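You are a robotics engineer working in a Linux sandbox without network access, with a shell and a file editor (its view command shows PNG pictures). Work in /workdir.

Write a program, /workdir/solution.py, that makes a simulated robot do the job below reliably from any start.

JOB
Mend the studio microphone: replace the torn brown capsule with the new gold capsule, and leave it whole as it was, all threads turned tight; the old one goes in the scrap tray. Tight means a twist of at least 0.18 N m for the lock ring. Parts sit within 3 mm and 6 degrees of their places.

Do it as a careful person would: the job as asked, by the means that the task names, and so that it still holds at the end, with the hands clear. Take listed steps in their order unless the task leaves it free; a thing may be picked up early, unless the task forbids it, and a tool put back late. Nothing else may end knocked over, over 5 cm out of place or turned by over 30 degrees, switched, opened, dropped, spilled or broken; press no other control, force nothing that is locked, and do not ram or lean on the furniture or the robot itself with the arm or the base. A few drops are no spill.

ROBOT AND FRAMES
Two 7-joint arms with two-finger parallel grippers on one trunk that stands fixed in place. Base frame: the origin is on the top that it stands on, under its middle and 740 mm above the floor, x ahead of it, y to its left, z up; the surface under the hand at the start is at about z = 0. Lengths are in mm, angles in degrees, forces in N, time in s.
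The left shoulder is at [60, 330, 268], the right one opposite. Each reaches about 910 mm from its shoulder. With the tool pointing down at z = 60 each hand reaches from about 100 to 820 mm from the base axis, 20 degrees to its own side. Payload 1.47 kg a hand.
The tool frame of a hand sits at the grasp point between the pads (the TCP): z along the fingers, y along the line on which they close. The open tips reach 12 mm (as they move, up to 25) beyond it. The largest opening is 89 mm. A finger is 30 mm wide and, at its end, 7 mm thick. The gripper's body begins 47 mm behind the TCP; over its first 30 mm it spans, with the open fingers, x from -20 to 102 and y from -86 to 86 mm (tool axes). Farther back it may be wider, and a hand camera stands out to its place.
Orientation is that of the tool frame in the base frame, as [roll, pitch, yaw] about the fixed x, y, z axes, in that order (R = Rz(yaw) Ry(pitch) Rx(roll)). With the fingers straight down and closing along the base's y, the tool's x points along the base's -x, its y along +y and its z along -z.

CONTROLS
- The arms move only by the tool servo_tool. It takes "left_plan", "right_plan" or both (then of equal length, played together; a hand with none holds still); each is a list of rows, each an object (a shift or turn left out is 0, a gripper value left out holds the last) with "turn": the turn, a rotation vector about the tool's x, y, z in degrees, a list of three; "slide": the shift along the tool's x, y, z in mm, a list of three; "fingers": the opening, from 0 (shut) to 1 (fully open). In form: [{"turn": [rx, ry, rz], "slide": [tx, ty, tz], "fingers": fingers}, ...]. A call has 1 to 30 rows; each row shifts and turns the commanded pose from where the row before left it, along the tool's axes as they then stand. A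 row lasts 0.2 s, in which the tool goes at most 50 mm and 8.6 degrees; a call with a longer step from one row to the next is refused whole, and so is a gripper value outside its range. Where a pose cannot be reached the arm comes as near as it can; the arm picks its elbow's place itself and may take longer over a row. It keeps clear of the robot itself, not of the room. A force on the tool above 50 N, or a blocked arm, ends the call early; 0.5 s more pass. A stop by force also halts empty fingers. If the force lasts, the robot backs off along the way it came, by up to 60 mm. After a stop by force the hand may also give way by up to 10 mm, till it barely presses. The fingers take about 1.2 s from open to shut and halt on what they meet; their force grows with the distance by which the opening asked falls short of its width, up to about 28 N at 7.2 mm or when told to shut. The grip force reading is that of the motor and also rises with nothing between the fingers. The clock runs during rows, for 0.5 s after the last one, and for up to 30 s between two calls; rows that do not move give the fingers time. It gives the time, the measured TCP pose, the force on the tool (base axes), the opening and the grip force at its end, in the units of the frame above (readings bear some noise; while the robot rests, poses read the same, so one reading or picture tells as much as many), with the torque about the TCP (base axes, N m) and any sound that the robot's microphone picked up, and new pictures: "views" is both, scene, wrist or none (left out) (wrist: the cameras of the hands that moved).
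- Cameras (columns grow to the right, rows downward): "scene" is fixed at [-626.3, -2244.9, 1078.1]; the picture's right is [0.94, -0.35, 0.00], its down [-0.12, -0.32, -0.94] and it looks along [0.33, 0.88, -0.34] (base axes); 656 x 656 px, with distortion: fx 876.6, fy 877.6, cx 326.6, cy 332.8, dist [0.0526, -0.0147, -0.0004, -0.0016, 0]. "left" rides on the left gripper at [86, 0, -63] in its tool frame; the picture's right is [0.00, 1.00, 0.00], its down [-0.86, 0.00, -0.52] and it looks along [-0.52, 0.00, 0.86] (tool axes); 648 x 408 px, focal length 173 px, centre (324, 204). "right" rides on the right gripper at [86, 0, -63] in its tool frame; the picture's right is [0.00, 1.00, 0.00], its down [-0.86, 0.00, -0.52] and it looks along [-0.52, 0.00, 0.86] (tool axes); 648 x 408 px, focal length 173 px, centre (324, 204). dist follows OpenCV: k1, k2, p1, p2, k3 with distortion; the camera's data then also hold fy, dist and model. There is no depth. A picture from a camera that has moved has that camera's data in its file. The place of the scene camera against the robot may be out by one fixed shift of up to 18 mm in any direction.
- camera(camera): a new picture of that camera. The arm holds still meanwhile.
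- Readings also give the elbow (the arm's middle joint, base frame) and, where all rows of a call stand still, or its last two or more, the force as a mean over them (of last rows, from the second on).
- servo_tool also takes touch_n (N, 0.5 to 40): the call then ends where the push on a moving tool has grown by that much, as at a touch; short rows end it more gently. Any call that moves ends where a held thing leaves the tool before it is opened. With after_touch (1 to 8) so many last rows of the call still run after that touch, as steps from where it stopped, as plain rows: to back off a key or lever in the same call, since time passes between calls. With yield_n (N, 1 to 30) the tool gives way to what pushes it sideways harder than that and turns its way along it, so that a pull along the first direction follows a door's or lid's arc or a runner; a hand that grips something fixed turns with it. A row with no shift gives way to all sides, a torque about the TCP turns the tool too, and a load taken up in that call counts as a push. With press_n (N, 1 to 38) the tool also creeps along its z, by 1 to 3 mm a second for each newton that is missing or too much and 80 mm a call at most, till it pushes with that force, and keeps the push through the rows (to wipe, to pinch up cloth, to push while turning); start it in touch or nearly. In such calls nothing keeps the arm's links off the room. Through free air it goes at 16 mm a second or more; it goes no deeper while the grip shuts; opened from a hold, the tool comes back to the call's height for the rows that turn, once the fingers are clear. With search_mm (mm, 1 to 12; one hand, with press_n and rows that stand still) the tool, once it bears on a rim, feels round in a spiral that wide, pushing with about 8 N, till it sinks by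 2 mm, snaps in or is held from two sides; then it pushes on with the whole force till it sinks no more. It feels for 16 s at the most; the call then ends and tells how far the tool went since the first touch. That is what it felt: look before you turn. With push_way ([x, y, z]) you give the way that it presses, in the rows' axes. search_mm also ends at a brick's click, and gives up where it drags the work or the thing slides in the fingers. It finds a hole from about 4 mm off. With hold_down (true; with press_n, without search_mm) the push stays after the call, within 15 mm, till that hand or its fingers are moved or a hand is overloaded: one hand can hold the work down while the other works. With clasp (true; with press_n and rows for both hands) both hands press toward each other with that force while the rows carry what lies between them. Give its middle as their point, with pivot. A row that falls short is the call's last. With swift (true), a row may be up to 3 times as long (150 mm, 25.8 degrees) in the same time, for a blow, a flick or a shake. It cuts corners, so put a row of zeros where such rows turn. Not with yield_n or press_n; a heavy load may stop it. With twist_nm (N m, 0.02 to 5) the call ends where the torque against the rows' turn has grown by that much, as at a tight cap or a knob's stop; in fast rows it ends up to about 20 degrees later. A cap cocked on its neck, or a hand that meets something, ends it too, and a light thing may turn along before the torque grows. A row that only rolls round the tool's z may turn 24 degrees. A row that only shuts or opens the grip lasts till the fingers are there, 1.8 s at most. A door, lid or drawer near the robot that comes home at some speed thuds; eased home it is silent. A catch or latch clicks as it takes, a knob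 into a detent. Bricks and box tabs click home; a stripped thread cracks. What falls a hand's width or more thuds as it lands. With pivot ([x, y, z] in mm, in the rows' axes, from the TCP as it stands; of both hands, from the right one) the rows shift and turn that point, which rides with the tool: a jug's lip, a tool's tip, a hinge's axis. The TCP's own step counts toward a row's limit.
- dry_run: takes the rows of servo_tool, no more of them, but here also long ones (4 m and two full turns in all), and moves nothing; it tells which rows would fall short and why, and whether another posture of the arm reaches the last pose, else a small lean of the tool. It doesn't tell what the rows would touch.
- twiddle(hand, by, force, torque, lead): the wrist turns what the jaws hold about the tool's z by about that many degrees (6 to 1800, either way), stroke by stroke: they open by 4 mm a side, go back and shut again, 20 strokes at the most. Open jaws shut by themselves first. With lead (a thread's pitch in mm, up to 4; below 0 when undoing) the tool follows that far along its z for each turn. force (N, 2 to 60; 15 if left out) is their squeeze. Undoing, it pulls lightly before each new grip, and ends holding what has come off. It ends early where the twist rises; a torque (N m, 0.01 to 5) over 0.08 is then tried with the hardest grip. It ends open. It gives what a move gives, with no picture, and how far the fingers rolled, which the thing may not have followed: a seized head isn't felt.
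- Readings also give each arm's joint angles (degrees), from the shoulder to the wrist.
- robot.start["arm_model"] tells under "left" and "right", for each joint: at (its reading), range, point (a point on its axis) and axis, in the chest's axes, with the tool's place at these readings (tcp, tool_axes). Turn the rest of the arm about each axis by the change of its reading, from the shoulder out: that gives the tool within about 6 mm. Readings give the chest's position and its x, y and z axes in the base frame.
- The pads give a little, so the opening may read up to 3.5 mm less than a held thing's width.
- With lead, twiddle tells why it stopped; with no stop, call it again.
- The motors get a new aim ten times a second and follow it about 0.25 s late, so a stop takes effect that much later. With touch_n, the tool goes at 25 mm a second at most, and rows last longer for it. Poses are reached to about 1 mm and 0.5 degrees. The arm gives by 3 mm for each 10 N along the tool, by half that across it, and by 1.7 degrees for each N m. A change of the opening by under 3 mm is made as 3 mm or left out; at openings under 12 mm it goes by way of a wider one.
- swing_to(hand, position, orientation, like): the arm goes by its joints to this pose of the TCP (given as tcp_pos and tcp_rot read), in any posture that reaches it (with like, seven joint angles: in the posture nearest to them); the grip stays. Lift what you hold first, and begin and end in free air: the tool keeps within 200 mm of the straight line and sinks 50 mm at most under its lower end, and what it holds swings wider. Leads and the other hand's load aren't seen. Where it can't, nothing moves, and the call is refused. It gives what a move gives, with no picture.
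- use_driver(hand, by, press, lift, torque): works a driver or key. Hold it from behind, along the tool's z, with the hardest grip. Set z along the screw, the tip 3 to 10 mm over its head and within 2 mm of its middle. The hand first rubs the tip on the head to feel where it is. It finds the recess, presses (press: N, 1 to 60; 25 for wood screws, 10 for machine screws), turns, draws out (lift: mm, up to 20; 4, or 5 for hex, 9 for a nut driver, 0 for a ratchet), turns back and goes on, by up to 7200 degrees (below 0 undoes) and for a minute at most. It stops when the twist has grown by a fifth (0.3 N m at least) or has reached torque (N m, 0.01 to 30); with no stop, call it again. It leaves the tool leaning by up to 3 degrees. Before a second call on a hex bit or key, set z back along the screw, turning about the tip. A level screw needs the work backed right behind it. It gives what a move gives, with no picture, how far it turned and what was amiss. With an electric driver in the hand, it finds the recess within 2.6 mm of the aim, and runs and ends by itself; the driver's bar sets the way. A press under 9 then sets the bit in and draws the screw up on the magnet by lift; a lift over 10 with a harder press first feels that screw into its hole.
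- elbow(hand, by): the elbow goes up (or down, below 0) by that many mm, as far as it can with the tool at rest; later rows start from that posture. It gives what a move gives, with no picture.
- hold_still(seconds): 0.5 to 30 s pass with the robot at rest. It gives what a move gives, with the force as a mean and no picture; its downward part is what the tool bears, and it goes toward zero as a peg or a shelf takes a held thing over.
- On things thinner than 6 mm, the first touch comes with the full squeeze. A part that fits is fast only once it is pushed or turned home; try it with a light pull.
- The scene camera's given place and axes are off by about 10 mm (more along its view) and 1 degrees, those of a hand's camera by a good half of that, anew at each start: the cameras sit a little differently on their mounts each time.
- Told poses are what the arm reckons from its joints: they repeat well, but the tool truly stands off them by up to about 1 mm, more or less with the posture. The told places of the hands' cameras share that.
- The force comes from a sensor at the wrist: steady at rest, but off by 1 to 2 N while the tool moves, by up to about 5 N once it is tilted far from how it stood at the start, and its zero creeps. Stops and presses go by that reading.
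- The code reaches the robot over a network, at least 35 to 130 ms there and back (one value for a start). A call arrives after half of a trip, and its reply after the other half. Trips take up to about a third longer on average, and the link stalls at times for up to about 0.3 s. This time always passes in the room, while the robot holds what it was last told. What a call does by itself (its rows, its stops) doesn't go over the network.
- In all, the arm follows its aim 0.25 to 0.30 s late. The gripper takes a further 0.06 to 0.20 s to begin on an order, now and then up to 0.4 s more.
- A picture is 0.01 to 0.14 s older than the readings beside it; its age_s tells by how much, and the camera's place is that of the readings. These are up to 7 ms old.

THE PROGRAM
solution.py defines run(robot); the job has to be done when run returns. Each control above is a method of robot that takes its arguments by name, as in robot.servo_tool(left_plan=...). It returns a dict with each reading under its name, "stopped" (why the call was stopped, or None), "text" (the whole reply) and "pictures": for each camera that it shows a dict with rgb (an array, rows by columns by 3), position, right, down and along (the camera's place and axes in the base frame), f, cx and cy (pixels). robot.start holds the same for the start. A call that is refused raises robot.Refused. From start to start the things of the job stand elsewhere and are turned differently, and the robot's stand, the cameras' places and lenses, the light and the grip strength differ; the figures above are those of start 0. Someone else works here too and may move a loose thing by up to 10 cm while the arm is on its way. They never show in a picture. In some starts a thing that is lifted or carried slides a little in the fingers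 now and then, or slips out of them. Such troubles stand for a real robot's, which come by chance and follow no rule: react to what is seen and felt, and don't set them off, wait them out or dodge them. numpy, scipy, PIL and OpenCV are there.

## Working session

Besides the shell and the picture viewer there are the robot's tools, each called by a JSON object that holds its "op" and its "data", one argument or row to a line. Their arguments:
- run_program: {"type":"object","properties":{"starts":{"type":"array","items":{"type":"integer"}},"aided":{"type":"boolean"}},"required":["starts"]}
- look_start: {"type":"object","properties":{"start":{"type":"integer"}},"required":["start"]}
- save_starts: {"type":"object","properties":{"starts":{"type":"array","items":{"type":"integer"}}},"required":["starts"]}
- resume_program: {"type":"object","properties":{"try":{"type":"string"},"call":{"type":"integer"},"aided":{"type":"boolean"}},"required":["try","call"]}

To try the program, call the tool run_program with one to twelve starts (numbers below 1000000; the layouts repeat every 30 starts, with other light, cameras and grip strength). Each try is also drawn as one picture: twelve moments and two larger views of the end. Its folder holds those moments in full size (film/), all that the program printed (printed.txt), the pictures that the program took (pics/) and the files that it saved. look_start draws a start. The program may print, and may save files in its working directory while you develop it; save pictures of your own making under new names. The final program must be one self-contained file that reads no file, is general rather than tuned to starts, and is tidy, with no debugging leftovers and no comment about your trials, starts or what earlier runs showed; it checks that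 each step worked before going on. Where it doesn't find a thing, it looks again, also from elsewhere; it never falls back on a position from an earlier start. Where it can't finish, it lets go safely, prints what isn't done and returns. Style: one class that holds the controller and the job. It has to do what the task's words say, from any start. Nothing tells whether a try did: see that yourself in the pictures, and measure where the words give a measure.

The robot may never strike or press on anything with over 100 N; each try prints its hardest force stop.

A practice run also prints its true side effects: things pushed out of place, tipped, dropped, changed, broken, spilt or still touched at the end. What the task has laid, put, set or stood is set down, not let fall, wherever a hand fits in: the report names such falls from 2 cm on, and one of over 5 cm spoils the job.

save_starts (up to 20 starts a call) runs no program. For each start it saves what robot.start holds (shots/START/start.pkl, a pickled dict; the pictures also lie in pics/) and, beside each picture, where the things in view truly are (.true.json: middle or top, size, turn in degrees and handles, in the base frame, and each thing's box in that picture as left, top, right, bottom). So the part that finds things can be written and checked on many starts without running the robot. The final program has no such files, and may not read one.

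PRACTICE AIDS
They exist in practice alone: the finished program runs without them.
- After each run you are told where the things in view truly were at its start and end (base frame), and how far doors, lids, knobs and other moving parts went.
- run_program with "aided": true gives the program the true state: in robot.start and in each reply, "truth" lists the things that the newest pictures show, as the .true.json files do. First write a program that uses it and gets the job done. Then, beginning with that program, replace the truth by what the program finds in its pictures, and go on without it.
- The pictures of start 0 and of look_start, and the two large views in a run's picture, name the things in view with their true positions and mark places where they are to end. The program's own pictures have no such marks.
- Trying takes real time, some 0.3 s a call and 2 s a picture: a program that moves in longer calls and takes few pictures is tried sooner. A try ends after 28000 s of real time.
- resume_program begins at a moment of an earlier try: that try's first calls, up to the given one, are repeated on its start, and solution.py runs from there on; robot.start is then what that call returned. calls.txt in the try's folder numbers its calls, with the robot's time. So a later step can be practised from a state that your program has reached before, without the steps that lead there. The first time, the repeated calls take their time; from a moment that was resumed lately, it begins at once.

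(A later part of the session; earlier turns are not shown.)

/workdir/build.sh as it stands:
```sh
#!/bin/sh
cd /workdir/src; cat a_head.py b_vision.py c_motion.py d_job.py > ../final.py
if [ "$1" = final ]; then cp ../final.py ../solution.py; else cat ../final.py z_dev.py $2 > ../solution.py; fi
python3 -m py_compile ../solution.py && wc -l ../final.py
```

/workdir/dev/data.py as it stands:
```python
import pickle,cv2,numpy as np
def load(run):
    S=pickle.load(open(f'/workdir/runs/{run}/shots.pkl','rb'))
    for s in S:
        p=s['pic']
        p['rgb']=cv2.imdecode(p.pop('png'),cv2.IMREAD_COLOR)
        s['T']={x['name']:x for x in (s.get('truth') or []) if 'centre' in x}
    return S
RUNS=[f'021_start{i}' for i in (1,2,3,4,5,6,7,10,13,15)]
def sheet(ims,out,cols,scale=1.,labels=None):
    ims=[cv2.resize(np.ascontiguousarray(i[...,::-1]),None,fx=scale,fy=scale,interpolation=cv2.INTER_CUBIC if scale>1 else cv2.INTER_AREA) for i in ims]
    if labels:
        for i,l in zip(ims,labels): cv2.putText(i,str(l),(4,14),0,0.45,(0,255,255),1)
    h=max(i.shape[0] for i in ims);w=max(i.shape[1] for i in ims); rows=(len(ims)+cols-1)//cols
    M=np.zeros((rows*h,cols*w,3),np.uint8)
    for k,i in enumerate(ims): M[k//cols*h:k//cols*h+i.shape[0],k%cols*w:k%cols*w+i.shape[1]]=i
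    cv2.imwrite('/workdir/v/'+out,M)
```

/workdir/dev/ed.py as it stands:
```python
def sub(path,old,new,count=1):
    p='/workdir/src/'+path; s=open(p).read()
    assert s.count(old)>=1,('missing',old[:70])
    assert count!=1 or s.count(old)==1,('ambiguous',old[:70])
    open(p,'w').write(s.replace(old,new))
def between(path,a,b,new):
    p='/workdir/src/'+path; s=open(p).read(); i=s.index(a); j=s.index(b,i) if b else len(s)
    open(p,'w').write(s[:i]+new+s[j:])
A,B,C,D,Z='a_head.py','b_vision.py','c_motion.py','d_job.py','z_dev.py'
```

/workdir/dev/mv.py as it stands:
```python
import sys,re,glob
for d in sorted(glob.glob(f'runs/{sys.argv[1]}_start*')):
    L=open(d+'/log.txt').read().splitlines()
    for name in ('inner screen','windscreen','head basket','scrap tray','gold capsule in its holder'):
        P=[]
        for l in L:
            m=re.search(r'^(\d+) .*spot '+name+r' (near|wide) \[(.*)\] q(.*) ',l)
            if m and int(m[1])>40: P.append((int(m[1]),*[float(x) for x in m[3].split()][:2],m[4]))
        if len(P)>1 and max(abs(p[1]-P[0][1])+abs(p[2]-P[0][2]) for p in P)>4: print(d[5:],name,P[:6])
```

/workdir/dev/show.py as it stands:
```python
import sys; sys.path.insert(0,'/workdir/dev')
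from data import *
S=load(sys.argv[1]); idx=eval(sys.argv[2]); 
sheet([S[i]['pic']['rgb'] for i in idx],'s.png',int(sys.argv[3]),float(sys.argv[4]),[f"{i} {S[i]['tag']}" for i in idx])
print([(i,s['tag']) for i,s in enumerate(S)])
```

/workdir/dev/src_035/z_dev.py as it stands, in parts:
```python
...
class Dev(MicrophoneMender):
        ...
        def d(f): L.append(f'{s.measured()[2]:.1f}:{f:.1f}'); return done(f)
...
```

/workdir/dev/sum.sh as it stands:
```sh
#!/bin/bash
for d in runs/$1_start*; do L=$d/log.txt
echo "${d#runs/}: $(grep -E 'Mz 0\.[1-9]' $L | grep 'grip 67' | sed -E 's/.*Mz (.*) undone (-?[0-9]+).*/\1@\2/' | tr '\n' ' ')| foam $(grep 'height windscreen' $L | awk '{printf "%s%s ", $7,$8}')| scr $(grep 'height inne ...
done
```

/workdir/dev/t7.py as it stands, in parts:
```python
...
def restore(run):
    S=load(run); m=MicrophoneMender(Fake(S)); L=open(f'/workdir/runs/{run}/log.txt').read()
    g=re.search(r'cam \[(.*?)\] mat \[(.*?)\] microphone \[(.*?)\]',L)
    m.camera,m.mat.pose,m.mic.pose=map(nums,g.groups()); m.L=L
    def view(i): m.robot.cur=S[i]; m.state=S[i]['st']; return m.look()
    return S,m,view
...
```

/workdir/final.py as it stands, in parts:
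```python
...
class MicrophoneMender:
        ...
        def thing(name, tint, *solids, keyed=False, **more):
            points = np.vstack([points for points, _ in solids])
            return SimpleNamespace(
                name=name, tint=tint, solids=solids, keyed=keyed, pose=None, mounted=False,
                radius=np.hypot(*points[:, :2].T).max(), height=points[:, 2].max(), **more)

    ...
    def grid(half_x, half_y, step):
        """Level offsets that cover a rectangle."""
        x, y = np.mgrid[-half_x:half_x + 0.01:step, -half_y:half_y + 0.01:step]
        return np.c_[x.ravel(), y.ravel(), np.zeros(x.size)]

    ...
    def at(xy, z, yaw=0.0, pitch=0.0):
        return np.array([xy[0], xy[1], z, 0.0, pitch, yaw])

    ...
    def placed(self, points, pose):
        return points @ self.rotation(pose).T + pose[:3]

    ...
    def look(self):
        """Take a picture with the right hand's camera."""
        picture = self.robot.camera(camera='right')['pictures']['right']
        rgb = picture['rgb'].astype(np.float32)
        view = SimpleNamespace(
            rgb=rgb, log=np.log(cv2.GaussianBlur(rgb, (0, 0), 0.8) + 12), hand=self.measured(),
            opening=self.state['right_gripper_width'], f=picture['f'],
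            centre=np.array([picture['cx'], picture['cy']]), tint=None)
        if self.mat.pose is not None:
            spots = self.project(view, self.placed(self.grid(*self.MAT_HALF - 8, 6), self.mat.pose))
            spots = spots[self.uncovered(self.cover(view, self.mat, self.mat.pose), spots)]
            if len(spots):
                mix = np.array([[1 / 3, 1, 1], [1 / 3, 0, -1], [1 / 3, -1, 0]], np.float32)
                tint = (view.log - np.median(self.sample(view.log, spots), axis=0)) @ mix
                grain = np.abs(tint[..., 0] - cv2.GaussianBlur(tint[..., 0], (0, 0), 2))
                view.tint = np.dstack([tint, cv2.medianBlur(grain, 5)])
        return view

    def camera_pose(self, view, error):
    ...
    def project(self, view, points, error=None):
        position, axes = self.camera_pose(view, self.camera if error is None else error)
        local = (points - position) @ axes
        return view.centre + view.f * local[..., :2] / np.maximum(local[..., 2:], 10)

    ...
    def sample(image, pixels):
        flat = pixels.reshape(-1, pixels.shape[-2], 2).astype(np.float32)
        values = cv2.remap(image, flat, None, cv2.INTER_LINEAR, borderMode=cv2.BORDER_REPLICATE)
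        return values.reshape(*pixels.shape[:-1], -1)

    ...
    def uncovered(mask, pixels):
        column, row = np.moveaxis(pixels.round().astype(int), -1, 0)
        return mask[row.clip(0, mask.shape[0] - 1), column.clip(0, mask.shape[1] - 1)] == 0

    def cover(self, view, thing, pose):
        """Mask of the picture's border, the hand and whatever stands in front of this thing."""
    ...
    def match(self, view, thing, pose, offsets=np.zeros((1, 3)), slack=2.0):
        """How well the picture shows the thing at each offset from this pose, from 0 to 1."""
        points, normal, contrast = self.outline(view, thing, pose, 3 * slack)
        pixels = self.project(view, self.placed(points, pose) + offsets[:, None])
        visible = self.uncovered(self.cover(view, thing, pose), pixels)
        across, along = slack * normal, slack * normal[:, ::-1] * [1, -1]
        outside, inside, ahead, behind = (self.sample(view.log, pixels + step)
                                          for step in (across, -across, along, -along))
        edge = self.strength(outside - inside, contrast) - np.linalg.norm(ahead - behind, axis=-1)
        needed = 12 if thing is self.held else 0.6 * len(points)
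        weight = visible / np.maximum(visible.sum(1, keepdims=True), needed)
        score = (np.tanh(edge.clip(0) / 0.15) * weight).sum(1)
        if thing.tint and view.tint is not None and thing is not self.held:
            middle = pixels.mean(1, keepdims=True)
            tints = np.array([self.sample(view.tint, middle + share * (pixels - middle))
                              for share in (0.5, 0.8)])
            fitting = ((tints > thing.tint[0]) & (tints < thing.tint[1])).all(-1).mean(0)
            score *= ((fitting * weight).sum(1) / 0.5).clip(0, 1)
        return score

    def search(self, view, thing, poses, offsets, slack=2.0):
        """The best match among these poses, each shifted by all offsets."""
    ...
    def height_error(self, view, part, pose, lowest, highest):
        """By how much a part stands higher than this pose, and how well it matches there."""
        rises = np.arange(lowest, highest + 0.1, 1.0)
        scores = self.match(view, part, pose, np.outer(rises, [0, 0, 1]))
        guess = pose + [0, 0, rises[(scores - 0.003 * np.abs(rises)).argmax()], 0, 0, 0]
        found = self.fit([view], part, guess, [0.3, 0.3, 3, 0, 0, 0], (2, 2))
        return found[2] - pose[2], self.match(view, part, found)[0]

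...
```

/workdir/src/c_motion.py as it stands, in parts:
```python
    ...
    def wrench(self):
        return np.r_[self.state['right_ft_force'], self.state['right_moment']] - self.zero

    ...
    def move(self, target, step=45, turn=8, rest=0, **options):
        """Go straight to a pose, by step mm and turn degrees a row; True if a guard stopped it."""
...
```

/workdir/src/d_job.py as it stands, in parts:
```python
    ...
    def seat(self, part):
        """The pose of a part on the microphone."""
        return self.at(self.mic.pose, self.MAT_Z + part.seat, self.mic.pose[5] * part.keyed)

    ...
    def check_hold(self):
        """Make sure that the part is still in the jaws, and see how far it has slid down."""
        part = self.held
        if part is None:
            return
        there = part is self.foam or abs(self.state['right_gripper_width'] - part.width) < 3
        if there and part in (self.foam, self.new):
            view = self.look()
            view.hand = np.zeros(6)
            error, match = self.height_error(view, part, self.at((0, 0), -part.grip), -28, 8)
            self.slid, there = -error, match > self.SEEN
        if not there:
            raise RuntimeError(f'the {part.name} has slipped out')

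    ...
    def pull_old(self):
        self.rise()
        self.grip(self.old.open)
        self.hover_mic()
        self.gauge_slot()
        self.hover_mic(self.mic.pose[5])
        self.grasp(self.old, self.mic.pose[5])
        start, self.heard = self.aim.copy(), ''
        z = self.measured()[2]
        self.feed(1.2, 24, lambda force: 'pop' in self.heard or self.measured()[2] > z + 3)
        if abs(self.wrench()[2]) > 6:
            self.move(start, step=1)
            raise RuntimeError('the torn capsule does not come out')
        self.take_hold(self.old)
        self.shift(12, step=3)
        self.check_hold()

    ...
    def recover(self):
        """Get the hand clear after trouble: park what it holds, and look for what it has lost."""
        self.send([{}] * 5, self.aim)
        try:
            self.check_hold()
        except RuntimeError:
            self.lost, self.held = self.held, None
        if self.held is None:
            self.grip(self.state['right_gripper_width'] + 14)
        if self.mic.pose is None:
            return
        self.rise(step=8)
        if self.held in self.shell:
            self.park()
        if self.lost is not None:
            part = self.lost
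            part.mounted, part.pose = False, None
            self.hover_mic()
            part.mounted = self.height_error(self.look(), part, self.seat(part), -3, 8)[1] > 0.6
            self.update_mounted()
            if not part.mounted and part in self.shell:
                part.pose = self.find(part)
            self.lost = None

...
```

```bash
cd /workdir; dev/sum.sh 038 | cut -c1-175; python3 dev/mv.py 038; grep -B5 -A9 "Trying" runs/038_start30065/log.txt | cut -c1-170; echo; grep -B6 -A10 "Trying" runs/038_start30317/log.txt | cut -c1-170
```

```text
038_start30000: 0.28@-9 | foam -8.5q0.87 -1.2q0.82 -3.6q0.92 -5.2q0.93 -0.8q0.96 | scr -1.8q0.60 0.0q0.82 | pull 13.7 push 30.6 cling 1.3 | pecks 1 | minq q0.79 lit 0.16 
038_start30033: 0.28@-12 | foam -13.7q0.88 -1.4q0.70 -2.6q0.70 -1.4q0.76 -0.1q0.86 | scr -0.0q0.65 -0.6q0.81 | pull 21.4 push 32.4 cling 1.1 | pecks 1 | minq q0.76 lit 0.16 
038_start30065: 0.28@-10 | foam -4.4q0.82 -0.4q0.66 -1.8q0.81 -0.6q0.94 | scr -1.3q0.57 -2.7q0.80 | pull 12.1 push 29.5 cling 1.1 | pecks 1 | minq q0.78 lit 0.16 
038_start30096: 0.31@-10 | foam -3.9q0.85 0.6q0.69 -1.4q0.85 0.6q0.89 | scr 2.2q0.60 -0.2q0.84 | pull 18.1 push 30.2 cling 1.5 | pecks 1 | minq q0.78 lit 0.17 
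038_start30128: 0.29@-7 | foam -2.2q0.83 0.3q0.69 -1.6q0.83 -1.5q0.90 | scr -0.9q0.71 -0.4q0.85 | pull 18.8 push 30.7 cling 1.2 | pecks 1 | minq q0.74 lit 0.17 
038_start30159: 0.28@-11 | foam -7.2q0.76 -0.5q0.81 -3.7q0.76 -0.6q0.85 | scr -0.1q0.66 -0.2q0.73 | pull 13.2 push 28.7 cling 1.4 | pecks 1 | minq q0.78 lit 0.17 
038_start30191: 0.30@-10 | foam -3.0q0.75 0.5q0.67 -2.8q0.74 -0.3q0.89 | scr 0.5q0.72 -0.7q0.83 | pull 16.1 push 26.8 cling 1.4 | pecks 1 | minq q0.77 lit 0.15 
038_start30223: 0.28@-10 | foam -4.5q0.94 0.9q0.79 -0.7q0.84 -1.2q0.89 | scr -0.1q0.76 -1.4q0.89 | pull 16.8 push 26.5 cling 1.2 | pecks 1 | minq q0.80 lit 0.16 
038_start30254: 0.28@-9 | foam -1.0q0.70 0.6q0.68 -1.8q0.73 0.6q0.85 | scr 2.5q0.57 0.4q0.79 | pull 21.0 push 32.9 cling 1.5 | pecks 1 | minq q0.84 lit 0.16 
038_start30286: 0.28@-10 | foam -9.0q0.83 0.4q0.71 -0.9q0.81 0.4q0.82 | scr -1.7q0.74 -2.5q0.81 | pull 13.4 push 15.7 cling 0.9 | pecks 4 | minq q0.74 lit 0.17 
038_start30317: 0.31@-10 | foam -2.2q0.43 -0.7q0.63 -1.0q0.66 1.1q0.83 -0.0q0.64 -2.1q0.77 -1.5q0.88 | scr 0.4q0.72 -0.3q0.81 | pull 16.6 push 17.1 cling 1.4 | pecks 2 | minq 
038_start30349: 0.29@-10 | foam -10.8q0.85 0.6q0.84 -2.5q0.92 -0.0q0.81 | scr 0.2q0.73 -1.9q0.83 | pull 15.2 push 24.4 cling 1.3 | pecks 1 | minq q0.76 lit 0.17 
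229 c146 s20 spot microphone near [304.4 180.4   0. ] q0.99 
235 c151 s20 lower 194.0 False [304.1 179.8 193.8]
238 c154 s20 grip 0 27.6 Mz 0.00 undone 1080 [305.2 180.1 194.4  -0. ]
   ! 161 246.7 ['heard: pop']  [305.2, 180.2, 194.6] 27.6
247 c161 s20 feed 1.2 True 194.4:3.3 194.4:6.3 194.4:11.5 194.4:12.1 194.6:8.1
Trying again: the torn capsule does not come out
252 c164 s20 grip 41.6 42.0 Mz -0.01 undone 1080 [305.8 180.7 196.2  -0.1]
255 c166 s20 grip 48 48.0 Mz 0.00 undone 1080 [305.5 180.4 242.2  -0.1]
256 c168 s21 spot microphone near [304.4 180.6   0. ] q0.99 
257 c170 s22 slot yaw -1.0 
259 c172 s23 spot microphone near [304.5 180.8  -1. ] q0.98 
266 c178 s23 lower 194.0 False [304.5 180.9 193.3]
271 c183 s23 grip 0 27.6 Mz -0.01 undone 1080 [304.7 180.4 193.6  -1.2]
278 c188 s23 feed 1.2 True 194.7:0.4 196.0:0.8 196.9:0.7
283 c193 s24 spot scrap tray near [379.7  -8.8  -0. ] q0.92 

19 c17 s8 cam [ 5.1  1.8 -7.4  0.  -0.1 -0.1] mat [305.   80.1  12.    0.    0.   -0.2] microphone [305.1  80.1  12.    0.    0.   -0.1] scrap tray [ 378.8 -109.2   12.  
19 c17 s8 STEP take_off windscreen
41 c20 s9 spot microphone near [304.9  80.2  -0.1] q1.00 
50 c26 s9 lower 192.0 False [305.2  80.6 191.9]
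52 c28 s9 grip 56.3 56.5 Mz 0.01 undone 0 [305.1  80.4 192.    0.1]
58 c31 s10 height windscreen err -2.2 q0.43  tcp [304.6  80.2 271.9]
Trying again: the windscreen has slipped out
59 c33 s11 height windscreen err -0.7 q0.63  tcp [304.6  80.3 271.8]
59 c34 s12 height windscreen err -1.0 q0.66  tcp [304.6  80.3 271.8]
59 c34 s12 place [-100.7  -59.8]
   ! 39 68.9 [] stopped in row 15 (right hand): the held thing left the tool; the commanded pose is now th [204.8, 21.8, 43.9] 56.8
69 c40 s13 height windscreen err 1.1 q0.83  tcp [204.8  21.8  43.9]
73 c42 s13 lower 40.0 False [203.9  20.8  39.3]
75 c45 s14 spot windscreen near [204.6  22.    0. ] q0.82 
75 c45 s14 STEP take_off head basket
80 c50 s15 spot microphone near [305.1  80.3  -0.1] q1.00 
90 c56 s15 lower 166.0 True [305.3  79.8 171.4]
```

```bash
cd /workdir; cat dev/t7.py | head -40; python3 dev/show.py 038_start30317 "[10,11]" 2 1.0 >/dev/null; grep -h "height windscreen" runs/03[124578]*/log.txt | awk '{print $8}' | sort | head -20 | tr '\n' ' '; echo; grep -h "height gold" runs/03[124578]*/log.txt | awk '{print $9}' | sort | head -12 | tr '\n' ' '
```

```text
import sys,re,glob,os; sys.path.insert(0,'/workdir'); sys.path.insert(0,'/workdir/dev')
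from data import *; from final import *; import time
np.set_printoptions(precision=1,suppress=True)
class Fake:
    def __init__(s,S): s.S=S; s.start=dict(S[0]['st'],pictures={'right':S[0]['pic']})
    def camera(s,camera): return {'pictures':{'right':s.cur['pic']}}
def nums(t): return np.array([float(x) for x in t.split()])
def restore(run):
    S=load(run); m=MicrophoneMender(Fake(S)); L=open(f'/workdir/runs/{run}/log.txt').read()
    g=re.search(r'cam \[(.*?)\] mat \[(.*?)\] microphone \[(.*?)\]',L)
    m.camera,m.mat.pose,m.mic.pose=map(nums,g.groups()); m.L=L
    def view(i): m.robot.cur=S[i]; m.state=S[i]['st']; return m.look()
    return S,m,view
if __name__=='__main__':
  for d in sorted(glob.glob('/workdir/runs/02[4-9]_*/log.txt')+glob.glob('/workdir/runs/03*/log.txt')):
    run=d.split('/')[-2]
    if 'slot yaw' not in open(d).read(): continue
    S,m,view=restore(run); i=[i for i,s in enumerate(S) if 'gauge_slot' in s['tag']][-1]; v=view(i)
    t=S[i]['T']['torn brown capsule']; m.mic.pose[:2]+=np.array(t['centre'][:2])-S[0]['T']['studio microphone']['centre'][:2]
    out=[]
    for img in (v.log,v.rgb):
      for hx,hy in ((7,14),(7,11)):
        patch=np.stack([*np.mgrid[-hx:hx+.1:.25,-hy:hy+.1:.5]],-1); patch=np.dstack([patch,np.zeros(patch.shape[:2])])
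        def sharp(yaw):
            p=m.sample(img,m.project(v,m.placed(patch,m.at(m.mic.pose,196,yaw)))).mean(1); return (np.diff(p,axis=0)**2).sum()
        out.append(max(np.arange(-90,90,.25),key=sharp))
    print(run,'true',t['yaw']+90,'old',re.search('slot yaw (\S+)',m.L).group(1),out)
q0.43 q0.60 q0.61 q0.62 q0.63 q0.64 q0.64 q0.64 q0.64 q0.64 q0.66 q0.66 q0.66 q0.66 q0.66 q0.67 q0.67 q0.67 q0.67 q0.67 
q0.73 q0.76 q0.77 q0.79 q0.79 q0.81 q0.82 q0.83 q0.83 q0.83 q0.83 q0.84 
```

View /workdir/v/s.png

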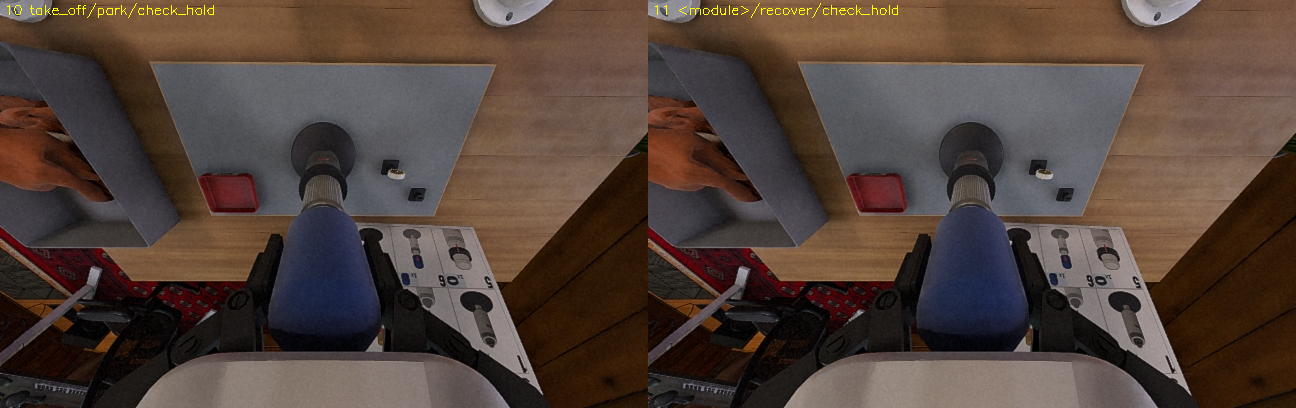

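```bash
cd /workdir/dev; cat > t10.py <<'E'
from t7 import *
from multiprocessing import Pool
def one(run):
    S,m,view=restore(run); R=[]
    for i,s in enumerate(S):
        if i<9: continue
        w=s['st']['right_gripper_width']; v=view(i)
        held=re.search(rf's{i} height windscreen',m.L) and 'check_hold' in s['tag']
        if not held and (w<45 or 'put_on' in s['tag'] or 'hover_mic' in s['tag'] and 55<w<58.5): continue
        m.held=m.foam; v.hand=np.zeros(6)
        e,q=m.height_error(v,m.foam,m.at((0,0),-30),-28,8); m.held=None
        px=m.project(v,m.grid(6,18,2))
        t=m.sample(v.tint,px) if v.tint is not None else None
        R.append((bool(held),q,np.nan if t is None else np.mean(t[:,1]<-0.25),np.nan if t is None else np.median(t[:,1]),run,i,s['tag']))
    return R
if __name__=='__main__':
    runs=[d.split('/')[-1] for d in sorted(glob.glob('/workdir/runs/03[124578]_*')) if '032_start11015' not in d and '19044' not in d]
    R=sum(Pool(6).map(one,runs),[])
    for h in (True,False):
        A=np.array([r[1:4] for r in R if r[0]==h]); print(h,len(A)); print(np.percentile(A,[0,1,5,50,95,99,100],axis=0).T.round(2).tolist())
    print(sorted([r[1:] for r in R if not r[0]],key=lambda r:-r[1])[:6])
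E
time python3 t10.py
```

```text
True 222
[[0.5, 0.59, 0.65, 0.81, 0.92, 0.94, 0.96], [0.68, 0.81, 0.9, 1.0, 1.0, 1.0, 1.0], [-0.69, -0.66, -0.62, -0.51, -0.39, -0.33, -0.31]]
False 1210
[[0.01, 0.06, 0.19, 0.38, 0.64, 0.69, 0.84], [0.0, 0.0, 0.0, 0.0, 0.23, 0.44, 1.0], [-0.55, -0.06, -0.03, 0.12, 0.55, 0.73, 1.17]]
[(np.float64(0.7285782213822017), np.float64(1.0), np.float32(-0.50044084), '034_start13005', 36, 'hover_mic/hover/find'), (np.float64(0.6585370231274835), np.float64(1.0), np.float32(-0.54621327), '035_start24607', 40, 'hover_mic/hover/find'), (np.float64(0.839690234112574), np.float64(0.8270676691729323), np.float32(-0.4608869), '037_start26505', 41, 'hover_mic/hover/find'), (np.float64(0.3781782277630393), np.float64(0.7218045112781954), np.float32(-0.29055858), '035_start24607', 42, 'hover_mic/hover/find'), (np.float64(0.3292280813449572), np.float64(0.5639097744360902), np.float32(-0.44953686), '035_start25112', 17, 'take_off/park/find'), (np.float64(0.4927220665720473), np.float64(0.5488721804511278), np.float32(-0.38562196), '037_start26303', 39, 'approach/hover/find')]/workdir/dev/t7.py:27: SyntaxWarning: invalid escape sequence '\S'
  print(run,'true',t['yaw']+90,'old',re.search('slot yaw (\S+)',m.L).group(1),out)

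real	0m35.621s
user	1m4.672s
sys	0m3.419s
```

```bash
cd /workdir/dev; cat > /tmp/e3.py <<'E'
import sys; sys.path.insert(0,'/workdir/dev')
from ed import *
sub(B, """            centre=np.array([picture['cx'], picture['cy']]), tint=None)
        if self.mat.pose is not None:
            spots = self.project(view, self.placed(self.grid(*self.MAT_HALF - 8, 6), self.mat.pose))
            spots = spots[self.uncovered(self.cover(view, self.mat, self.mat.pose), spots)]
            if len(spots):
                mix = np.array([[1 / 3, 1, 1], [1 / 3, 0, -1], [1 / 3, -1, 0]], np.float32)
                tint = (view.log - np.median(self.sample(view.log, spots), axis=0)) @ mix
                grain = np.abs(tint[..., 0] - cv2.GaussianBlur(tint[..., 0], (0, 0), 2))
                view.tint = np.dstack([tint, cv2.medianBlur(grain, 5)])
        return view
""", """            centre=np.array([picture['cx'], picture['cy']]))
        grey = view.log.reshape(-1, 3)
        if self.mat.pose is not None:
            spots = self.project(view, self.placed(self.grid(*self.MAT_HALF - 8, 6), self.mat.pose))
            spots = spots[self.uncovered(self.cover(view, self.mat, self.mat.pose), spots)]
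            if len(spots):
                grey = self.sample(view.log, spots)
        mix = np.array([[1 / 3, 1, 1], [1 / 3, 0, -1], [1 / 3, -1, 0]], np.float32)
        tint = (view.log - np.median(grey, axis=0)) @ mix
        grain = np.abs(tint[..., 0] - cv2.GaussianBlur(tint[..., 0], (0, 0), 2))
        view.tint = np.dstack([tint, cv2.medianBlur(grain, 5)])
        return view
""")
sub(B, "if thing.tint and view.tint is not None and thing is not self.held:", "if thing.tint and thing is not self.held:")
sub(D, """        there = part is self.foam or abs(self.state['right_gripper_width'] - part.width) < 3
        if there and part in (self.foam, self.new):
            view = self.look()
            view.hand = np.zeros(6)
            error, match = self.height_error(view, part, self.at((0, 0), -part.grip), -28, 8)
            self.slid, there = -error, match > self.SEEN
""", """        there = abs(self.state['right_gripper_width'] - part.width) < 3
        if part in (self.foam, self.new):
            view = self.look()
            view.hand = np.zeros(6)
            self.slid = -self.height_error(view, part, self.at((0, 0), -part.grip), -28, 8)[0]
            if part is self.foam:               # the jaws don't shut on it, so look for its blue
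                warmth = self.sample(view.tint, self.project(view, self.grid(6, 18, 2)))[:, 1]
                there = np.median(warmth) < -0.18
""")
sub(D, """        if abs(self.wrench()[2]) > 6:
            self.move(start, step=1)""", """        if 'pop' not in self.heard and abs(self.wrench()[2]) > 6:
            self.move(start, step=1)""")
sub(D, "self.seat(part), -3, 8)[1] > 0.6", "self.seat(part), -3, 45)[1] > 0.6")
E
python3 /tmp/e3.py; cd ..; ./build.sh; cd dev; cat > t11.py <<'E'
from t7 import *
from multiprocessing import Pool
def one(run):
    S,m,view=restore(run); R=[]
    steps=[(int(a),b.strip()) for a,b in re.findall(r's(\d+) STEP (.*)',m.L)]
    for i,s in enumerate(S):
        if i<9 or 'hover_mic' not in s['tag']: continue
        step=[b for a,b in steps if a<i][-1]; w=s['st']['right_gripper_width']
        # pictures over the microphone with an empty hand
        if step=='take_off head basket' and w>60: on='head basket'
        elif step=='take_off inner screen': on='inner screen'
        elif step=='scrap_old': on='capsule'
        elif step=='take_off windscreen': on='windscreen'
        else: continue
        v=view(i)
        for p in m.shell:
            if (p.name,on) in (('head basket','windscreen'),('inner screen','windscreen'),('inner screen','head basket')): continue
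            R.append((p.name,on,m.height_error(v,p,m.seat(p),-3,45)[1]))
    return R
if __name__=='__main__':
    runs=[d.split('/')[-1] for d in sorted(glob.glob('/workdir/runs/03[578]_*'))]
    R=sum(Pool(6).map(one,runs),[])
    for k in sorted({r[:2] for r in R}): print(k,np.round(np.percentile([r[2] for r in R if r[:2]==k],[0,50,100]),2).tolist())
E
python3 t11.py 2>/dev/null
```

```text
1044 ../final.py
('head basket', 'capsule') [0.14, 0.22, 0.35]
('head basket', 'head basket') [0.72, 0.85, 0.93]
('head basket', 'inner screen') [0.07, 0.1, 0.19]
('inner screen', 'capsule') [0.15, 0.31, 0.46]
('inner screen', 'inner screen') [0.72, 0.82, 0.91]
('windscreen', 'capsule') [0.0, 0.06, 0.12]
('windscreen', 'head basket') [0.0, 0.03, 0.08]
('windscreen', 'inner screen') [0.01, 0.05, 0.1]
('windscreen', 'windscreen') [0.82, 0.88, 0.97]
```

{"op": "run_program", "data": {
  "starts": [33022,33054,33085,33117,33148,33152,33200,33215,33250,33283,33315,33359]
}}

```text
start 33022: the program ran to its end; ended at 622 s after 440 calls; force stops 0; side effects: none; picture: runs/039_start33022/film.png
truly, at the start (base frame, mm): windscreen middle [305.0, 80.0, 199.0], turned -90.0 degrees; new gold capsule middle [325.0, 210.0, 44.0], turned -90.0 degrees; lock ring middle [305.0, 80.0, 151.0], turned -90.0 degrees; mic scrap top [380.0, -110.0, 16.0], turned -90.0 degrees; studio microphone middle [305.0, 80.0, 90.0], turned -90.0 degrees; scrap tray middle [380.0, -110.0, 23.0], turned -90.0 degrees; microphone board middle [305.0, 80.0, 16.0], turned -90.0 degrees; microphone leaflet middle [577.0, 300.0, 133.0], turned -86.0 degrees
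truly, at the end (base frame, mm): windscreen middle [304.0, 80.0, 199.0], turned -84.0 degrees; new gold capsule middle [305.0, 80.0, 181.0], turned -89.0 degrees; lock ring middle [305.0, 80.0, 151.0], turned 173.0 degrees; torn brown capsule middle [387.0, -104.0, 20.0], turned -85.0 degrees; mic scrap top [380.0, -110.0, 16.0], turned -90.0 degrees; studio microphone middle [305.0, 80.0, 90.0], turned -90.0 degrees; microphone board middle [305.0, 80.0, 16.0], turned -90.0 degrees; scrap tray middle [380.0, -110.0, 23.0], turned -90.0 degrees; microphone leaflet middle [577.0, 300.0, 133.0], turned -86.0 degrees
The microphone is mended.

start 33054: the program ran to its end; ended at 583 s after 409 calls; force stops 0; side effects: none; picture: runs/039_start33054/film.png
truly, at the start (base frame, mm): windscreen middle [305.0, 130.0, 199.0], turned -90.0 degrees; new gold capsule middle [325.0, 260.0, 44.0], turned -90.0 degrees; lock ring middle [305.0, 130.0, 151.0], turned -90.0 degrees; mic scrap top [380.0, -60.0, 16.0], turned -90.0 degrees; microphone leaflet middle [560.0, 317.0, 133.0], turned -90.0 degrees; studio microphone middle [305.0, 130.0, 90.0], turned -90.0 degrees; scrap tray middle [380.0, -60.0, 23.0], turned -90.0 degrees; microphone board middle [305.0, 130.0, 16.0], turned -90.0 degrees
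truly, at the end (base frame, mm): windscreen middle [304.0, 130.0, 199.0], turned -91.0 degrees; new gold capsule middle [305.0, 130.0, 181.0], turned -90.0 degrees; lock ring middle [305.0, 130.0, 151.0], turned 175.0 degrees; torn brown capsule middle [382.0, -60.0, 20.0], turned -87.0 degrees; mic scrap top [380.0, -60.0, 16.0], turned -90.0 degrees; studio microphone middle [305.0, 130.0, 90.0], turned -90.0 degrees; microphone board middle [305.0, 130.0, 16.0], turned -90.0 degrees; scrap tray middle [380.0, -60.0, 23.0], turned -90.0 degrees; microphone leaflet middle [560.0, 317.0, 133.0], turned -90.0 degrees
Trying again: the head basket has slipped out
 The microphone is mended.

start 33085: the program ran to its end; ended at 562 s after 385 calls; force stops 0; side effects: none; picture: runs/039_start33085/film.png
truly, at the start (base frame, mm): head basket middle [305.0, 30.0, 185.0], turned -90.0 degrees; windscreen middle [305.0, 30.0, 199.0], turned -90.0 degrees; new gold capsule middle [325.0, 160.0, 44.0], turned -90.0 degrees; lock ring middle [305.0, 30.0, 151.0], turned -90.0 degrees; mic scrap top [380.0, -160.0, 16.0], turned -90.0 degrees; microphone leaflet middle [581.0, 244.0, 133.0], turned -87.0 degrees; studio microphone middle [305.0, 30.0, 90.0], turned -90.0 degrees; scrap tray middle [380.0, -160.0, 23.0], turned -90.0 degrees; microphone board middle [305.0, 30.0, 16.0], turned -90.0 degrees
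truly, at the end (base frame, mm): head basket middle [306.0, 30.0, 185.0], turned -90.0 degrees; windscreen middle [306.0, 30.0, 199.0], turned -88.0 degrees; new gold capsule middle [305.0, 30.0, 181.0], turned -90.0 degrees; lock ring middle [305.0, 30.0, 151.0], turned 170.0 degrees; torn brown capsule middle [385.0, -160.0, 20.0], turned -88.0 degrees; mic scrap top [380.0, -160.0, 16.0], turned -90.0 degrees; studio microphone middle [305.0, 30.0, 90.0], turned -90.0 degrees; microphone board middle [305.0, 30.0, 16.0], turned -90.0 degrees; scrap tray middle [380.0, -160.0, 23.0], turned -90.0 degrees; microphone leaflet middle [581.0, 244.0, 133.0], turned -87.0 degrees
The microphone is mended.

start 33117: the program ran to its end; ended at 590 s after 388 calls; force stops 0; side effects: none; picture: runs/039_start33117/film.png
truly, at the start (base frame, mm): windscreen middle [305.0, 80.0, 199.0], turned -90.0 degrees; new gold capsule middle [325.0, 210.0, 44.0], turned -90.0 degrees; lock ring middle [305.0, 80.0, 151.0], turned -90.0 degrees; mic scrap top [380.0, -110.0, 16.0], turned -90.0 degrees; studio microphone middle [305.0, 80.0, 90.0], turned -90.0 degrees; scrap tray middle [380.0, -110.0, 23.0], turned -90.0 degrees; microphone leaflet middle [580.0, 257.0, 133.0], turned -89.0 degrees; microphone board middle [305.0, 80.0, 16.0], turned -90.0 degrees
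truly, at the end (base frame, mm): windscreen middle [304.0, 81.0, 199.0], turned -90.0 degrees; new gold capsule middle [304.0, 80.0, 181.0], turned -89.0 degrees; lock ring middle [304.0, 80.0, 151.0], turned 172.0 degrees; torn brown capsule middle [382.0, -113.0, 20.0], turned -95.0 degrees; mic scrap top [380.0, -110.0, 16.0], turned -90.0 degrees; studio microphone middle [304.0, 80.0, 90.0], turned -90.0 degrees; microphone board middle [305.0, 80.0, 16.0], turned -90.0 degrees; scrap tray middle [380.0, -110.0, 23.0], turned -90.0 degrees; microphone leaflet middle [580.0, 257.0, 133.0], turned -89.0 degrees
The microphone is mended.

start 33148: the program ran to its end; ended at 587 s after 407 calls; force stops 0; side effects: none; picture: runs/039_start33148/film.png
truly, at the start (base frame, mm): windscreen middle [305.0, 80.0, 199.0], turned -90.0 degrees; new gold capsule middle [325.0, 210.0, 44.0], turned -90.0 degrees; lock ring middle [305.0, 80.0, 151.0], turned -90.0 degrees; mic scrap top [380.0, -110.0, 16.0], turned -90.0 degrees; scrap tray middle [380.0, -110.0, 23.0], turned -90.0 degrees; studio microphone middle [305.0, 80.0, 90.0], turned -90.0 degrees; microphone leaflet middle [571.0, 227.0, 133.0], turned -90.0 degrees; microphone board middle [305.0, 80.0, 16.0], turned -90.0 degrees
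truly, at the end (base frame, mm): windscreen middle [306.0, 80.0, 199.0], turned -85.0 degrees; new gold capsule middle [306.0, 80.0, 181.0], turned -90.0 degrees; lock ring middle [306.0, 80.0, 151.0], turned 171.0 degrees; torn brown capsule middle [386.0, -110.0, 20.0], turned -86.0 degrees; mic scrap top [380.0, -110.0, 16.0], turned -90.0 degrees; studio microphone middle [306.0, 80.0, 90.0], turned -90.0 degrees; microphone board middle [305.0, 80.0, 16.0], turned -90.0 degrees; scrap tray middle [380.0, -110.0, 23.0], turned -90.0 degrees; microphone leaflet middle [571.0, 227.0, 133.0], turned -90.0 degrees
The microphone is mended.

start 33152: the program ran to its end; ended at 588 s after 386 calls; force stops 0; side effects: none; picture: runs/039_start33152/film.png
truly, at the start (base frame, mm): windscreen middle [305.0, 80.0, 199.0], turned -90.0 degrees; new gold capsule middle [325.0, 210.0, 44.0], turned -90.0 degrees; lock ring middle [305.0, 80.0, 151.0], turned -90.0 degrees; mic scrap top [380.0, -110.0, 16.0], turned -90.0 degrees; studio microphone middle [305.0, 80.0, 90.0], turned -90.0 degrees; microphone leaflet middle [564.0, 296.0, 133.0], turned -91.0 degrees; microphone board middle [305.0, 80.0, 16.0], turned -90.0 degrees; scrap tray middle [380.0, -110.0, 23.0], turned -90.0 degrees
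truly, at the end (base frame, mm): windscreen middle [305.0, 80.0, 199.0], turned -89.0 degrees; new gold capsule middle [305.0, 80.0, 181.0], turned -90.0 degrees; lock ring middle [305.0, 80.0, 151.0], turned 169.0 degrees; torn brown capsule middle [383.0, -110.0, 20.0], turned -99.0 degrees; mic scrap top [380.0, -110.0, 16.0], turned -90.0 degrees; studio microphone middle [305.0, 80.0, 90.0], turned -90.0 degrees; microphone board middle [305.0, 80.0, 16.0], turned -90.0 degrees; scrap tray middle [380.0, -110.0, 23.0], turned -90.0 degrees; microphone leaflet middle [564.0, 296.0, 133.0], turned -91.0 degrees
The microphone is mended.

start 33200: the program ran to its end; ended at 697 s after 501 calls; force stops 0; side effects: none; picture: runs/039_start33200/film.png
truly, at the start (base frame, mm): windscreen middle [305.0, 80.0, 199.0], turned -90.0 degrees; new gold capsule middle [325.0, 210.0, 44.0], turned -90.0 degrees; lock ring middle [305.0, 80.0, 151.0], turned -90.0 degrees; mic scrap top [380.0, -110.0, 16.0], turned -90.0 degrees; studio microphone middle [305.0, 80.0, 90.0], turned -90.0 degrees; scrap tray middle [380.0, -110.0, 23.0], turned -90.0 degrees; microphone board middle [305.0, 80.0, 16.0], turned -90.0 degrees; microphone leaflet middle [584.0, 207.0, 133.0], turned -92.0 degrees
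truly, at the end (base frame, mm): inner screen middle [406.0, 194.0, 30.0], turned -2.0 degrees; head basket middle [203.0, 141.0, 45.0], turned -90.0 degrees; windscreen middle [205.0, 2.0, 49.0], turned -91.0 degrees; new gold capsule middle [305.0, 80.0, 181.0], turned -90.0 degrees; lock ring middle [203.0, 139.0, 20.0], turned -180.0 degrees; torn brown capsule middle [385.0, -114.0, 20.0], turned -88.0 degrees; mic scrap top [380.0, -110.0, 16.0], turned -90.0 degrees; studio microphone middle [305.0, 80.0, 90.0], turned -90.0 degrees; microphone board middle [305.0, 80.0, 16.0], turned -90.0 degrees; microphone leaflet middle [584.0, 207.0, 133.0], turned -92.0 degrees; scrap tray middle [380.0, -110.0, 23.0], turned -90.0 degrees
Trying again: the inner screen keeps moving
 Trying again: the inner screen keeps moving
 Trying again: the inner screen keeps moving
 Trying again: the inner screen keeps moving
 Trying again: the inner screen keeps moving
 Stopped: the inner screen keeps moving. Not done: put the inner screen back; put the head basket back; put the windscreen back.

start 33215: the program ran to its end; ended at 583 s after 391 calls; force stops 0; side effects: none; picture: runs/039_start33215/film.png
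truly, at the start (base frame, mm): windscreen middle [305.0, 180.0, 199.0], turned -90.0 degrees; new gold capsule middle [325.0, 310.0, 44.0], turned -90.0 degrees; lock ring middle [305.0, 180.0, 151.0], turned -90.0 degrees; mic scrap top [380.0, -10.0, 16.0], turned -90.0 degrees; studio microphone middle [305.0, 180.0, 90.0], turned -90.0 degrees; scrap tray middle [380.0, -10.0, 23.0], turned -90.0 degrees; microphone board middle [305.0, 180.0, 16.0], turned -90.0 degrees; microphone leaflet middle [574.0, 371.0, 133.0], turned -89.0 degrees
truly, at the end (base frame, mm): windscreen middle [305.0, 180.0, 199.0], turned -86.0 degrees; new gold capsule middle [305.0, 180.0, 181.0], turned -91.0 degrees; lock ring middle [305.0, 180.0, 151.0], turned 175.0 degrees; torn brown capsule middle [391.0, -5.0, 20.0], turned -79.0 degrees; mic scrap top [380.0, -10.0, 16.0], turned -90.0 degrees; studio microphone middle [305.0, 180.0, 90.0], turned -90.0 degrees; microphone board middle [305.0, 180.0, 16.0], turned -90.0 degrees; scrap tray middle [380.0, -10.0, 23.0], turned -90.0 degrees; microphone leaflet middle [574.0, 371.0, 133.0], turned -89.0 degrees
The microphone is mended.

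start 33250: the program ran to its end; ended at 573 s after 397 calls; force stops 0; side effects: none; picture: runs/039_start33250/film.png
truly, at the start (base frame, mm): windscreen middle [305.0, 30.0, 199.0], turned -90.0 degrees; new gold capsule middle [325.0, 160.0, 44.0], turned -90.0 degrees; lock ring middle [305.0, 30.0, 151.0], turned -90.0 degrees; mic scrap top [380.0, -160.0, 16.0], turned -90.0 degrees; studio microphone middle [305.0, 30.0, 90.0], turned -90.0 degrees; microphone leaflet middle [574.0, 201.0, 133.0], turned -87.0 degrees; scrap tray middle [380.0, -160.0, 23.0], turned -90.0 degrees; microphone board middle [305.0, 30.0, 16.0], turned -90.0 degrees
truly, at the end (base frame, mm): windscreen middle [306.0, 30.0, 199.0], turned -91.0 degrees; new gold capsule middle [306.0, 30.0, 181.0], turned -89.0 degrees; lock ring middle [306.0, 30.0, 151.0], turned 170.0 degrees; torn brown capsule middle [384.0, -162.0, 20.0], turned -88.0 degrees; mic scrap top [380.0, -160.0, 16.0], turned -90.0 degrees; studio microphone middle [306.0, 30.0, 90.0], turned -90.0 degrees; microphone board middle [305.0, 30.0, 16.0], turned -90.0 degrees; scrap tray middle [380.0, -160.0, 23.0], turned -90.0 degrees; microphone leaflet middle [574.0, 201.0, 133.0], turned -87.0 degrees
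The microphone is mended.

start 33283: the program ran to its end; ended at 586 s after 384 calls; force stops 0; side effects: none; picture: runs/039_start33283/film.png
truly, at the start (base frame, mm): windscreen middle [305.0, 180.0, 199.0], turned -90.0 degrees; new gold capsule middle [325.0, 310.0, 44.0], turned -90.0 degrees; lock ring middle [305.0, 180.0, 151.0], turned -90.0 degrees; mic scrap top [380.0, -10.0, 16.0], turned -90.0 degrees; studio microphone middle [305.0, 180.0, 90.0], turned -90.0 degrees; microphone leaflet middle [588.0, 308.0, 133.0], turned -91.0 degrees; scrap tray middle [380.0, -10.0, 23.0], turned -90.0 degrees
truly, at the end (base frame, mm): windscreen middle [305.0, 180.0, 199.0], turned -92.0 degrees; new gold capsule middle [305.0, 180.0, 181.0], turned -89.0 degrees; lock ring middle [305.0, 180.0, 151.0], turned 171.0 degrees; torn brown capsule middle [387.0, -10.0, 20.0], turned -84.0 degrees; mic scrap top [380.0, -10.0, 16.0], turned -90.0 degrees; studio microphone middle [305.0, 180.0, 90.0], turned -90.0 degrees; microphone board middle [305.0, 180.0, 16.0], turned -90.0 degrees; scrap tray middle [380.0, -10.0, 23.0], turned -90.0 degrees; microphone leaflet middle [588.0, 308.0, 133.0], turned -91.0 degrees
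The microphone is mended.

start 33315: the program ran to its end; ended at 553 s after 377 calls; force stops 0; side effects: none; picture: runs/039_start33315/film.png
truly, at the start (base frame, mm): windscreen middle [305.0, -20.0, 199.0], turned -90.0 degrees; new gold capsule middle [325.0, 110.0, 44.0], turned -90.0 degrees; lock ring middle [305.0, -20.0, 151.0], turned -90.0 degrees; mic scrap top [380.0, -210.0, 16.0], turned -90.0 degrees; studio microphone middle [305.0, -20.0, 90.0], turned -90.0 degrees; microphone leaflet middle [589.0, 160.0, 133.0], turned -90.0 degrees; scrap tray middle [380.0, -210.0, 23.0], turned -90.0 degrees; microphone board middle [305.0, -20.0, 16.0], turned -90.0 degrees
truly, at the end (base frame, mm): windscreen middle [305.0, -21.0, 199.0], turned -77.0 degrees; new gold capsule middle [305.0, -20.0, 181.0], turned -88.0 degrees; lock ring middle [305.0, -20.0, 151.0], turned 172.0 degrees; torn brown capsule middle [389.0, -214.0, 20.0], turned -101.0 degrees; mic scrap top [380.0, -210.0, 16.0], turned -90.0 degrees; studio microphone middle [305.0, -20.0, 90.0], turned -90.0 degrees; microphone board middle [305.0, -20.0, 16.0], turned -90.0 degrees; scrap tray middle [380.0, -210.0, 23.0], turned -90.0 degrees; microphone leaflet middle [589.0, 160.0, 133.0], turned -90.0 degrees
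The microphone is mended.

start 33359: the program ran to its end; ended at 601 s after 392 calls; force stops 0; side effects: none; picture: runs/039_start33359/film.png
truly, at the start (base frame, mm): windscreen middle [305.0, 80.0, 199.0], turned -90.0 degrees; new gold capsule middle [325.0, 210.0, 44.0], turned -90.0 degrees; lock ring middle [305.0, 80.0, 151.0], turned -90.0 degrees; mic scrap top [380.0, -110.0, 16.0], turned -90.0 degrees; studio microphone middle [305.0, 80.0, 90.0], turned -90.0 degrees; scrap tray middle [380.0, -110.0, 23.0], turned -90.0 degrees; microphone leaflet middle [578.0, 251.0, 133.0], turned -93.0 degrees; microphone board middle [305.0, 80.0, 16.0], turned -90.0 degrees
truly, at the end (base frame, mm): windscreen middle [305.0, 79.0, 199.0], turned -91.0 degrees; new gold capsule middle [305.0, 80.0, 181.0], turned -92.0 degrees; lock ring middle [305.0, 80.0, 151.0], turned 171.0 degrees; torn brown capsule middle [387.0, -118.0, 20.0], turned -88.0 degrees; mic scrap top [380.0, -110.0, 16.0], turned -90.0 degrees; studio microphone middle [305.0, 80.0, 90.0], turned -90.0 degrees; microphone board middle [305.0, 80.0, 16.0], turned -90.0 degrees; scrap tray middle [380.0, -110.0, 23.0], turned -90.0 degrees; microphone leaflet middle [578.0, 251.0, 133.0], turned -93.0 degrees
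The microphone is mended.
```

```bash
cd /workdir; grep -n -E "screen|STEP" runs/039_start33200/log.txt | cut -c1-120 | head -32; python3 dev/mv.py 039; grep -B3 -A7 "Trying" runs/039_start33054/log.txt | cut -c1-170
```

```text
1:0 c0 s-1 STEP stow_left_hand 
2:4 c1 s-1 STEP survey 
17:20 c17 s8 STEP take_off windscreen
21:62 c28 s10 height windscreen err -12.5 q0.85  tcp [305.   81.  273.4]
24:90 c49 s11 spot windscreen near [204.    2.6   0. ] q0.82 
25:90 c49 s11 STEP take_off head basket
37:212 c119 s14 height inner screen err -0.8 q0.65  tcp [305.4  80.4 280.5]
41:225 c128 s15 STEP take_off inner screen
47:259 c152 s17 spot inner screen near [403.5 161.1   0. ] q0.80 
48:259 c152 s17 STEP scrap_old 
63:307 c194 s24 STEP fit_new 
76:374 c246 s28 STEP put_on inner screen
77:380 c251 s29 spot inner screen near [404.5 161.6   0. ] q0.69 
78:381 c253 s30 spot inner screen near None 
79:381 c253 s30 spot inner screen wide [418.2 185.3  -0.1] q0.58 
80:386 c257 s31 spot inner screen near None 
81:386 c257 s31 spot inner screen wide None 
82:391 c261 s32 spot inner screen near [406.6 194.5  -0.1] q0.64 
83:394 c264 s33 spot inner screen near None 
84:394 c264 s33 spot inner screen wide [404.5 209.1  -0.1] q0.47 
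85:400 c268 s34 spot inner screen near None 
86:400 c268 s34 spot inner screen wide [404.9 182.3  -0.1] q0.47 
87:405 c272 s35 spot inner screen near None 
88:405 c272 s35 spot inner screen wide None 
89:410 c276 s36 spot inner screen near [401.9 194.5  -0.1] q0.67 
90:415 c279 s37 spot inner screen near None 
91:415 c279 s37 spot inner screen wide [401.2 208.4  -0.1] q0.49 
92:Trying again: the inner screen keeps moving
93:428 c286 s38 spot inner screen near None 
94:428 c286 s38 spot inner screen wide None 
95:433 c290 s39 spot inner screen near [403.9 193.9  -0.1] q0.70 
96:437 c293 s40 spot inner screen near None 
039_start33054 head basket [(209, 404.4, 210.4, '0.93'), (388, 404.4, 210.6, '0.88'), (389, 404.4, 210.6, '0.90'), (410, 405.8, 207.5, '0.87'), (416, 406.2, 207.5, '0.96'), (417, 406.2, 207.6, '0.94')]
039_start33200 inner screen [(259, 403.5, 161.1, '0.80'), (380, 404.5, 161.6, '0.69'), (381, 418.2, 185.3, '0.58'), (391, 406.6, 194.5, '0.64'), (394, 404.5, 209.1, '0.47'), (400, 404.9, 182.3, '0.47')]
396 c284 s35 lower 58.0 False [404.8 210.5  57.9]
400 c287 s35 grip 0 41.6 Mz -0.01 undone 1080 [404.8 210.7  58.5   0.2]
   ! 290 404.2 [] stopped in row 5 (right hand): the held thing left the tool; the commanded pose is now the [405.1, 210.6, 234.7] 1.6
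Trying again: the head basket has slipped out
407 c292 s35 grip 14.0 14.0 Mz 0.01 undone 1080 [405.  210.6 234.7   0.2]
410 c295 s36 spot microphone near [305.2 130.4  -0.2] q0.98 
410 c296 s37 height head basket err 2.1 q0.16  tcp [304.3 130.9 246. ]
410 c297 s38 spot head basket wide [405.8 207.5   0. ] q0.87 
416 c301 s39 spot head basket near [406.2 207.5   0. ] q0.96 
417 c303 s40 spot head basket near [406.2 207.6   0. ] q0.94 
421 c306 s40 lower 58.0 False [406.5 206.8  57.2]
```

```bash
cd /workdir; python3 dev/show.py 039_start33200 "[17,29,30,32]" 2 1.2 >/dev/null
```

```text
(no output)
```

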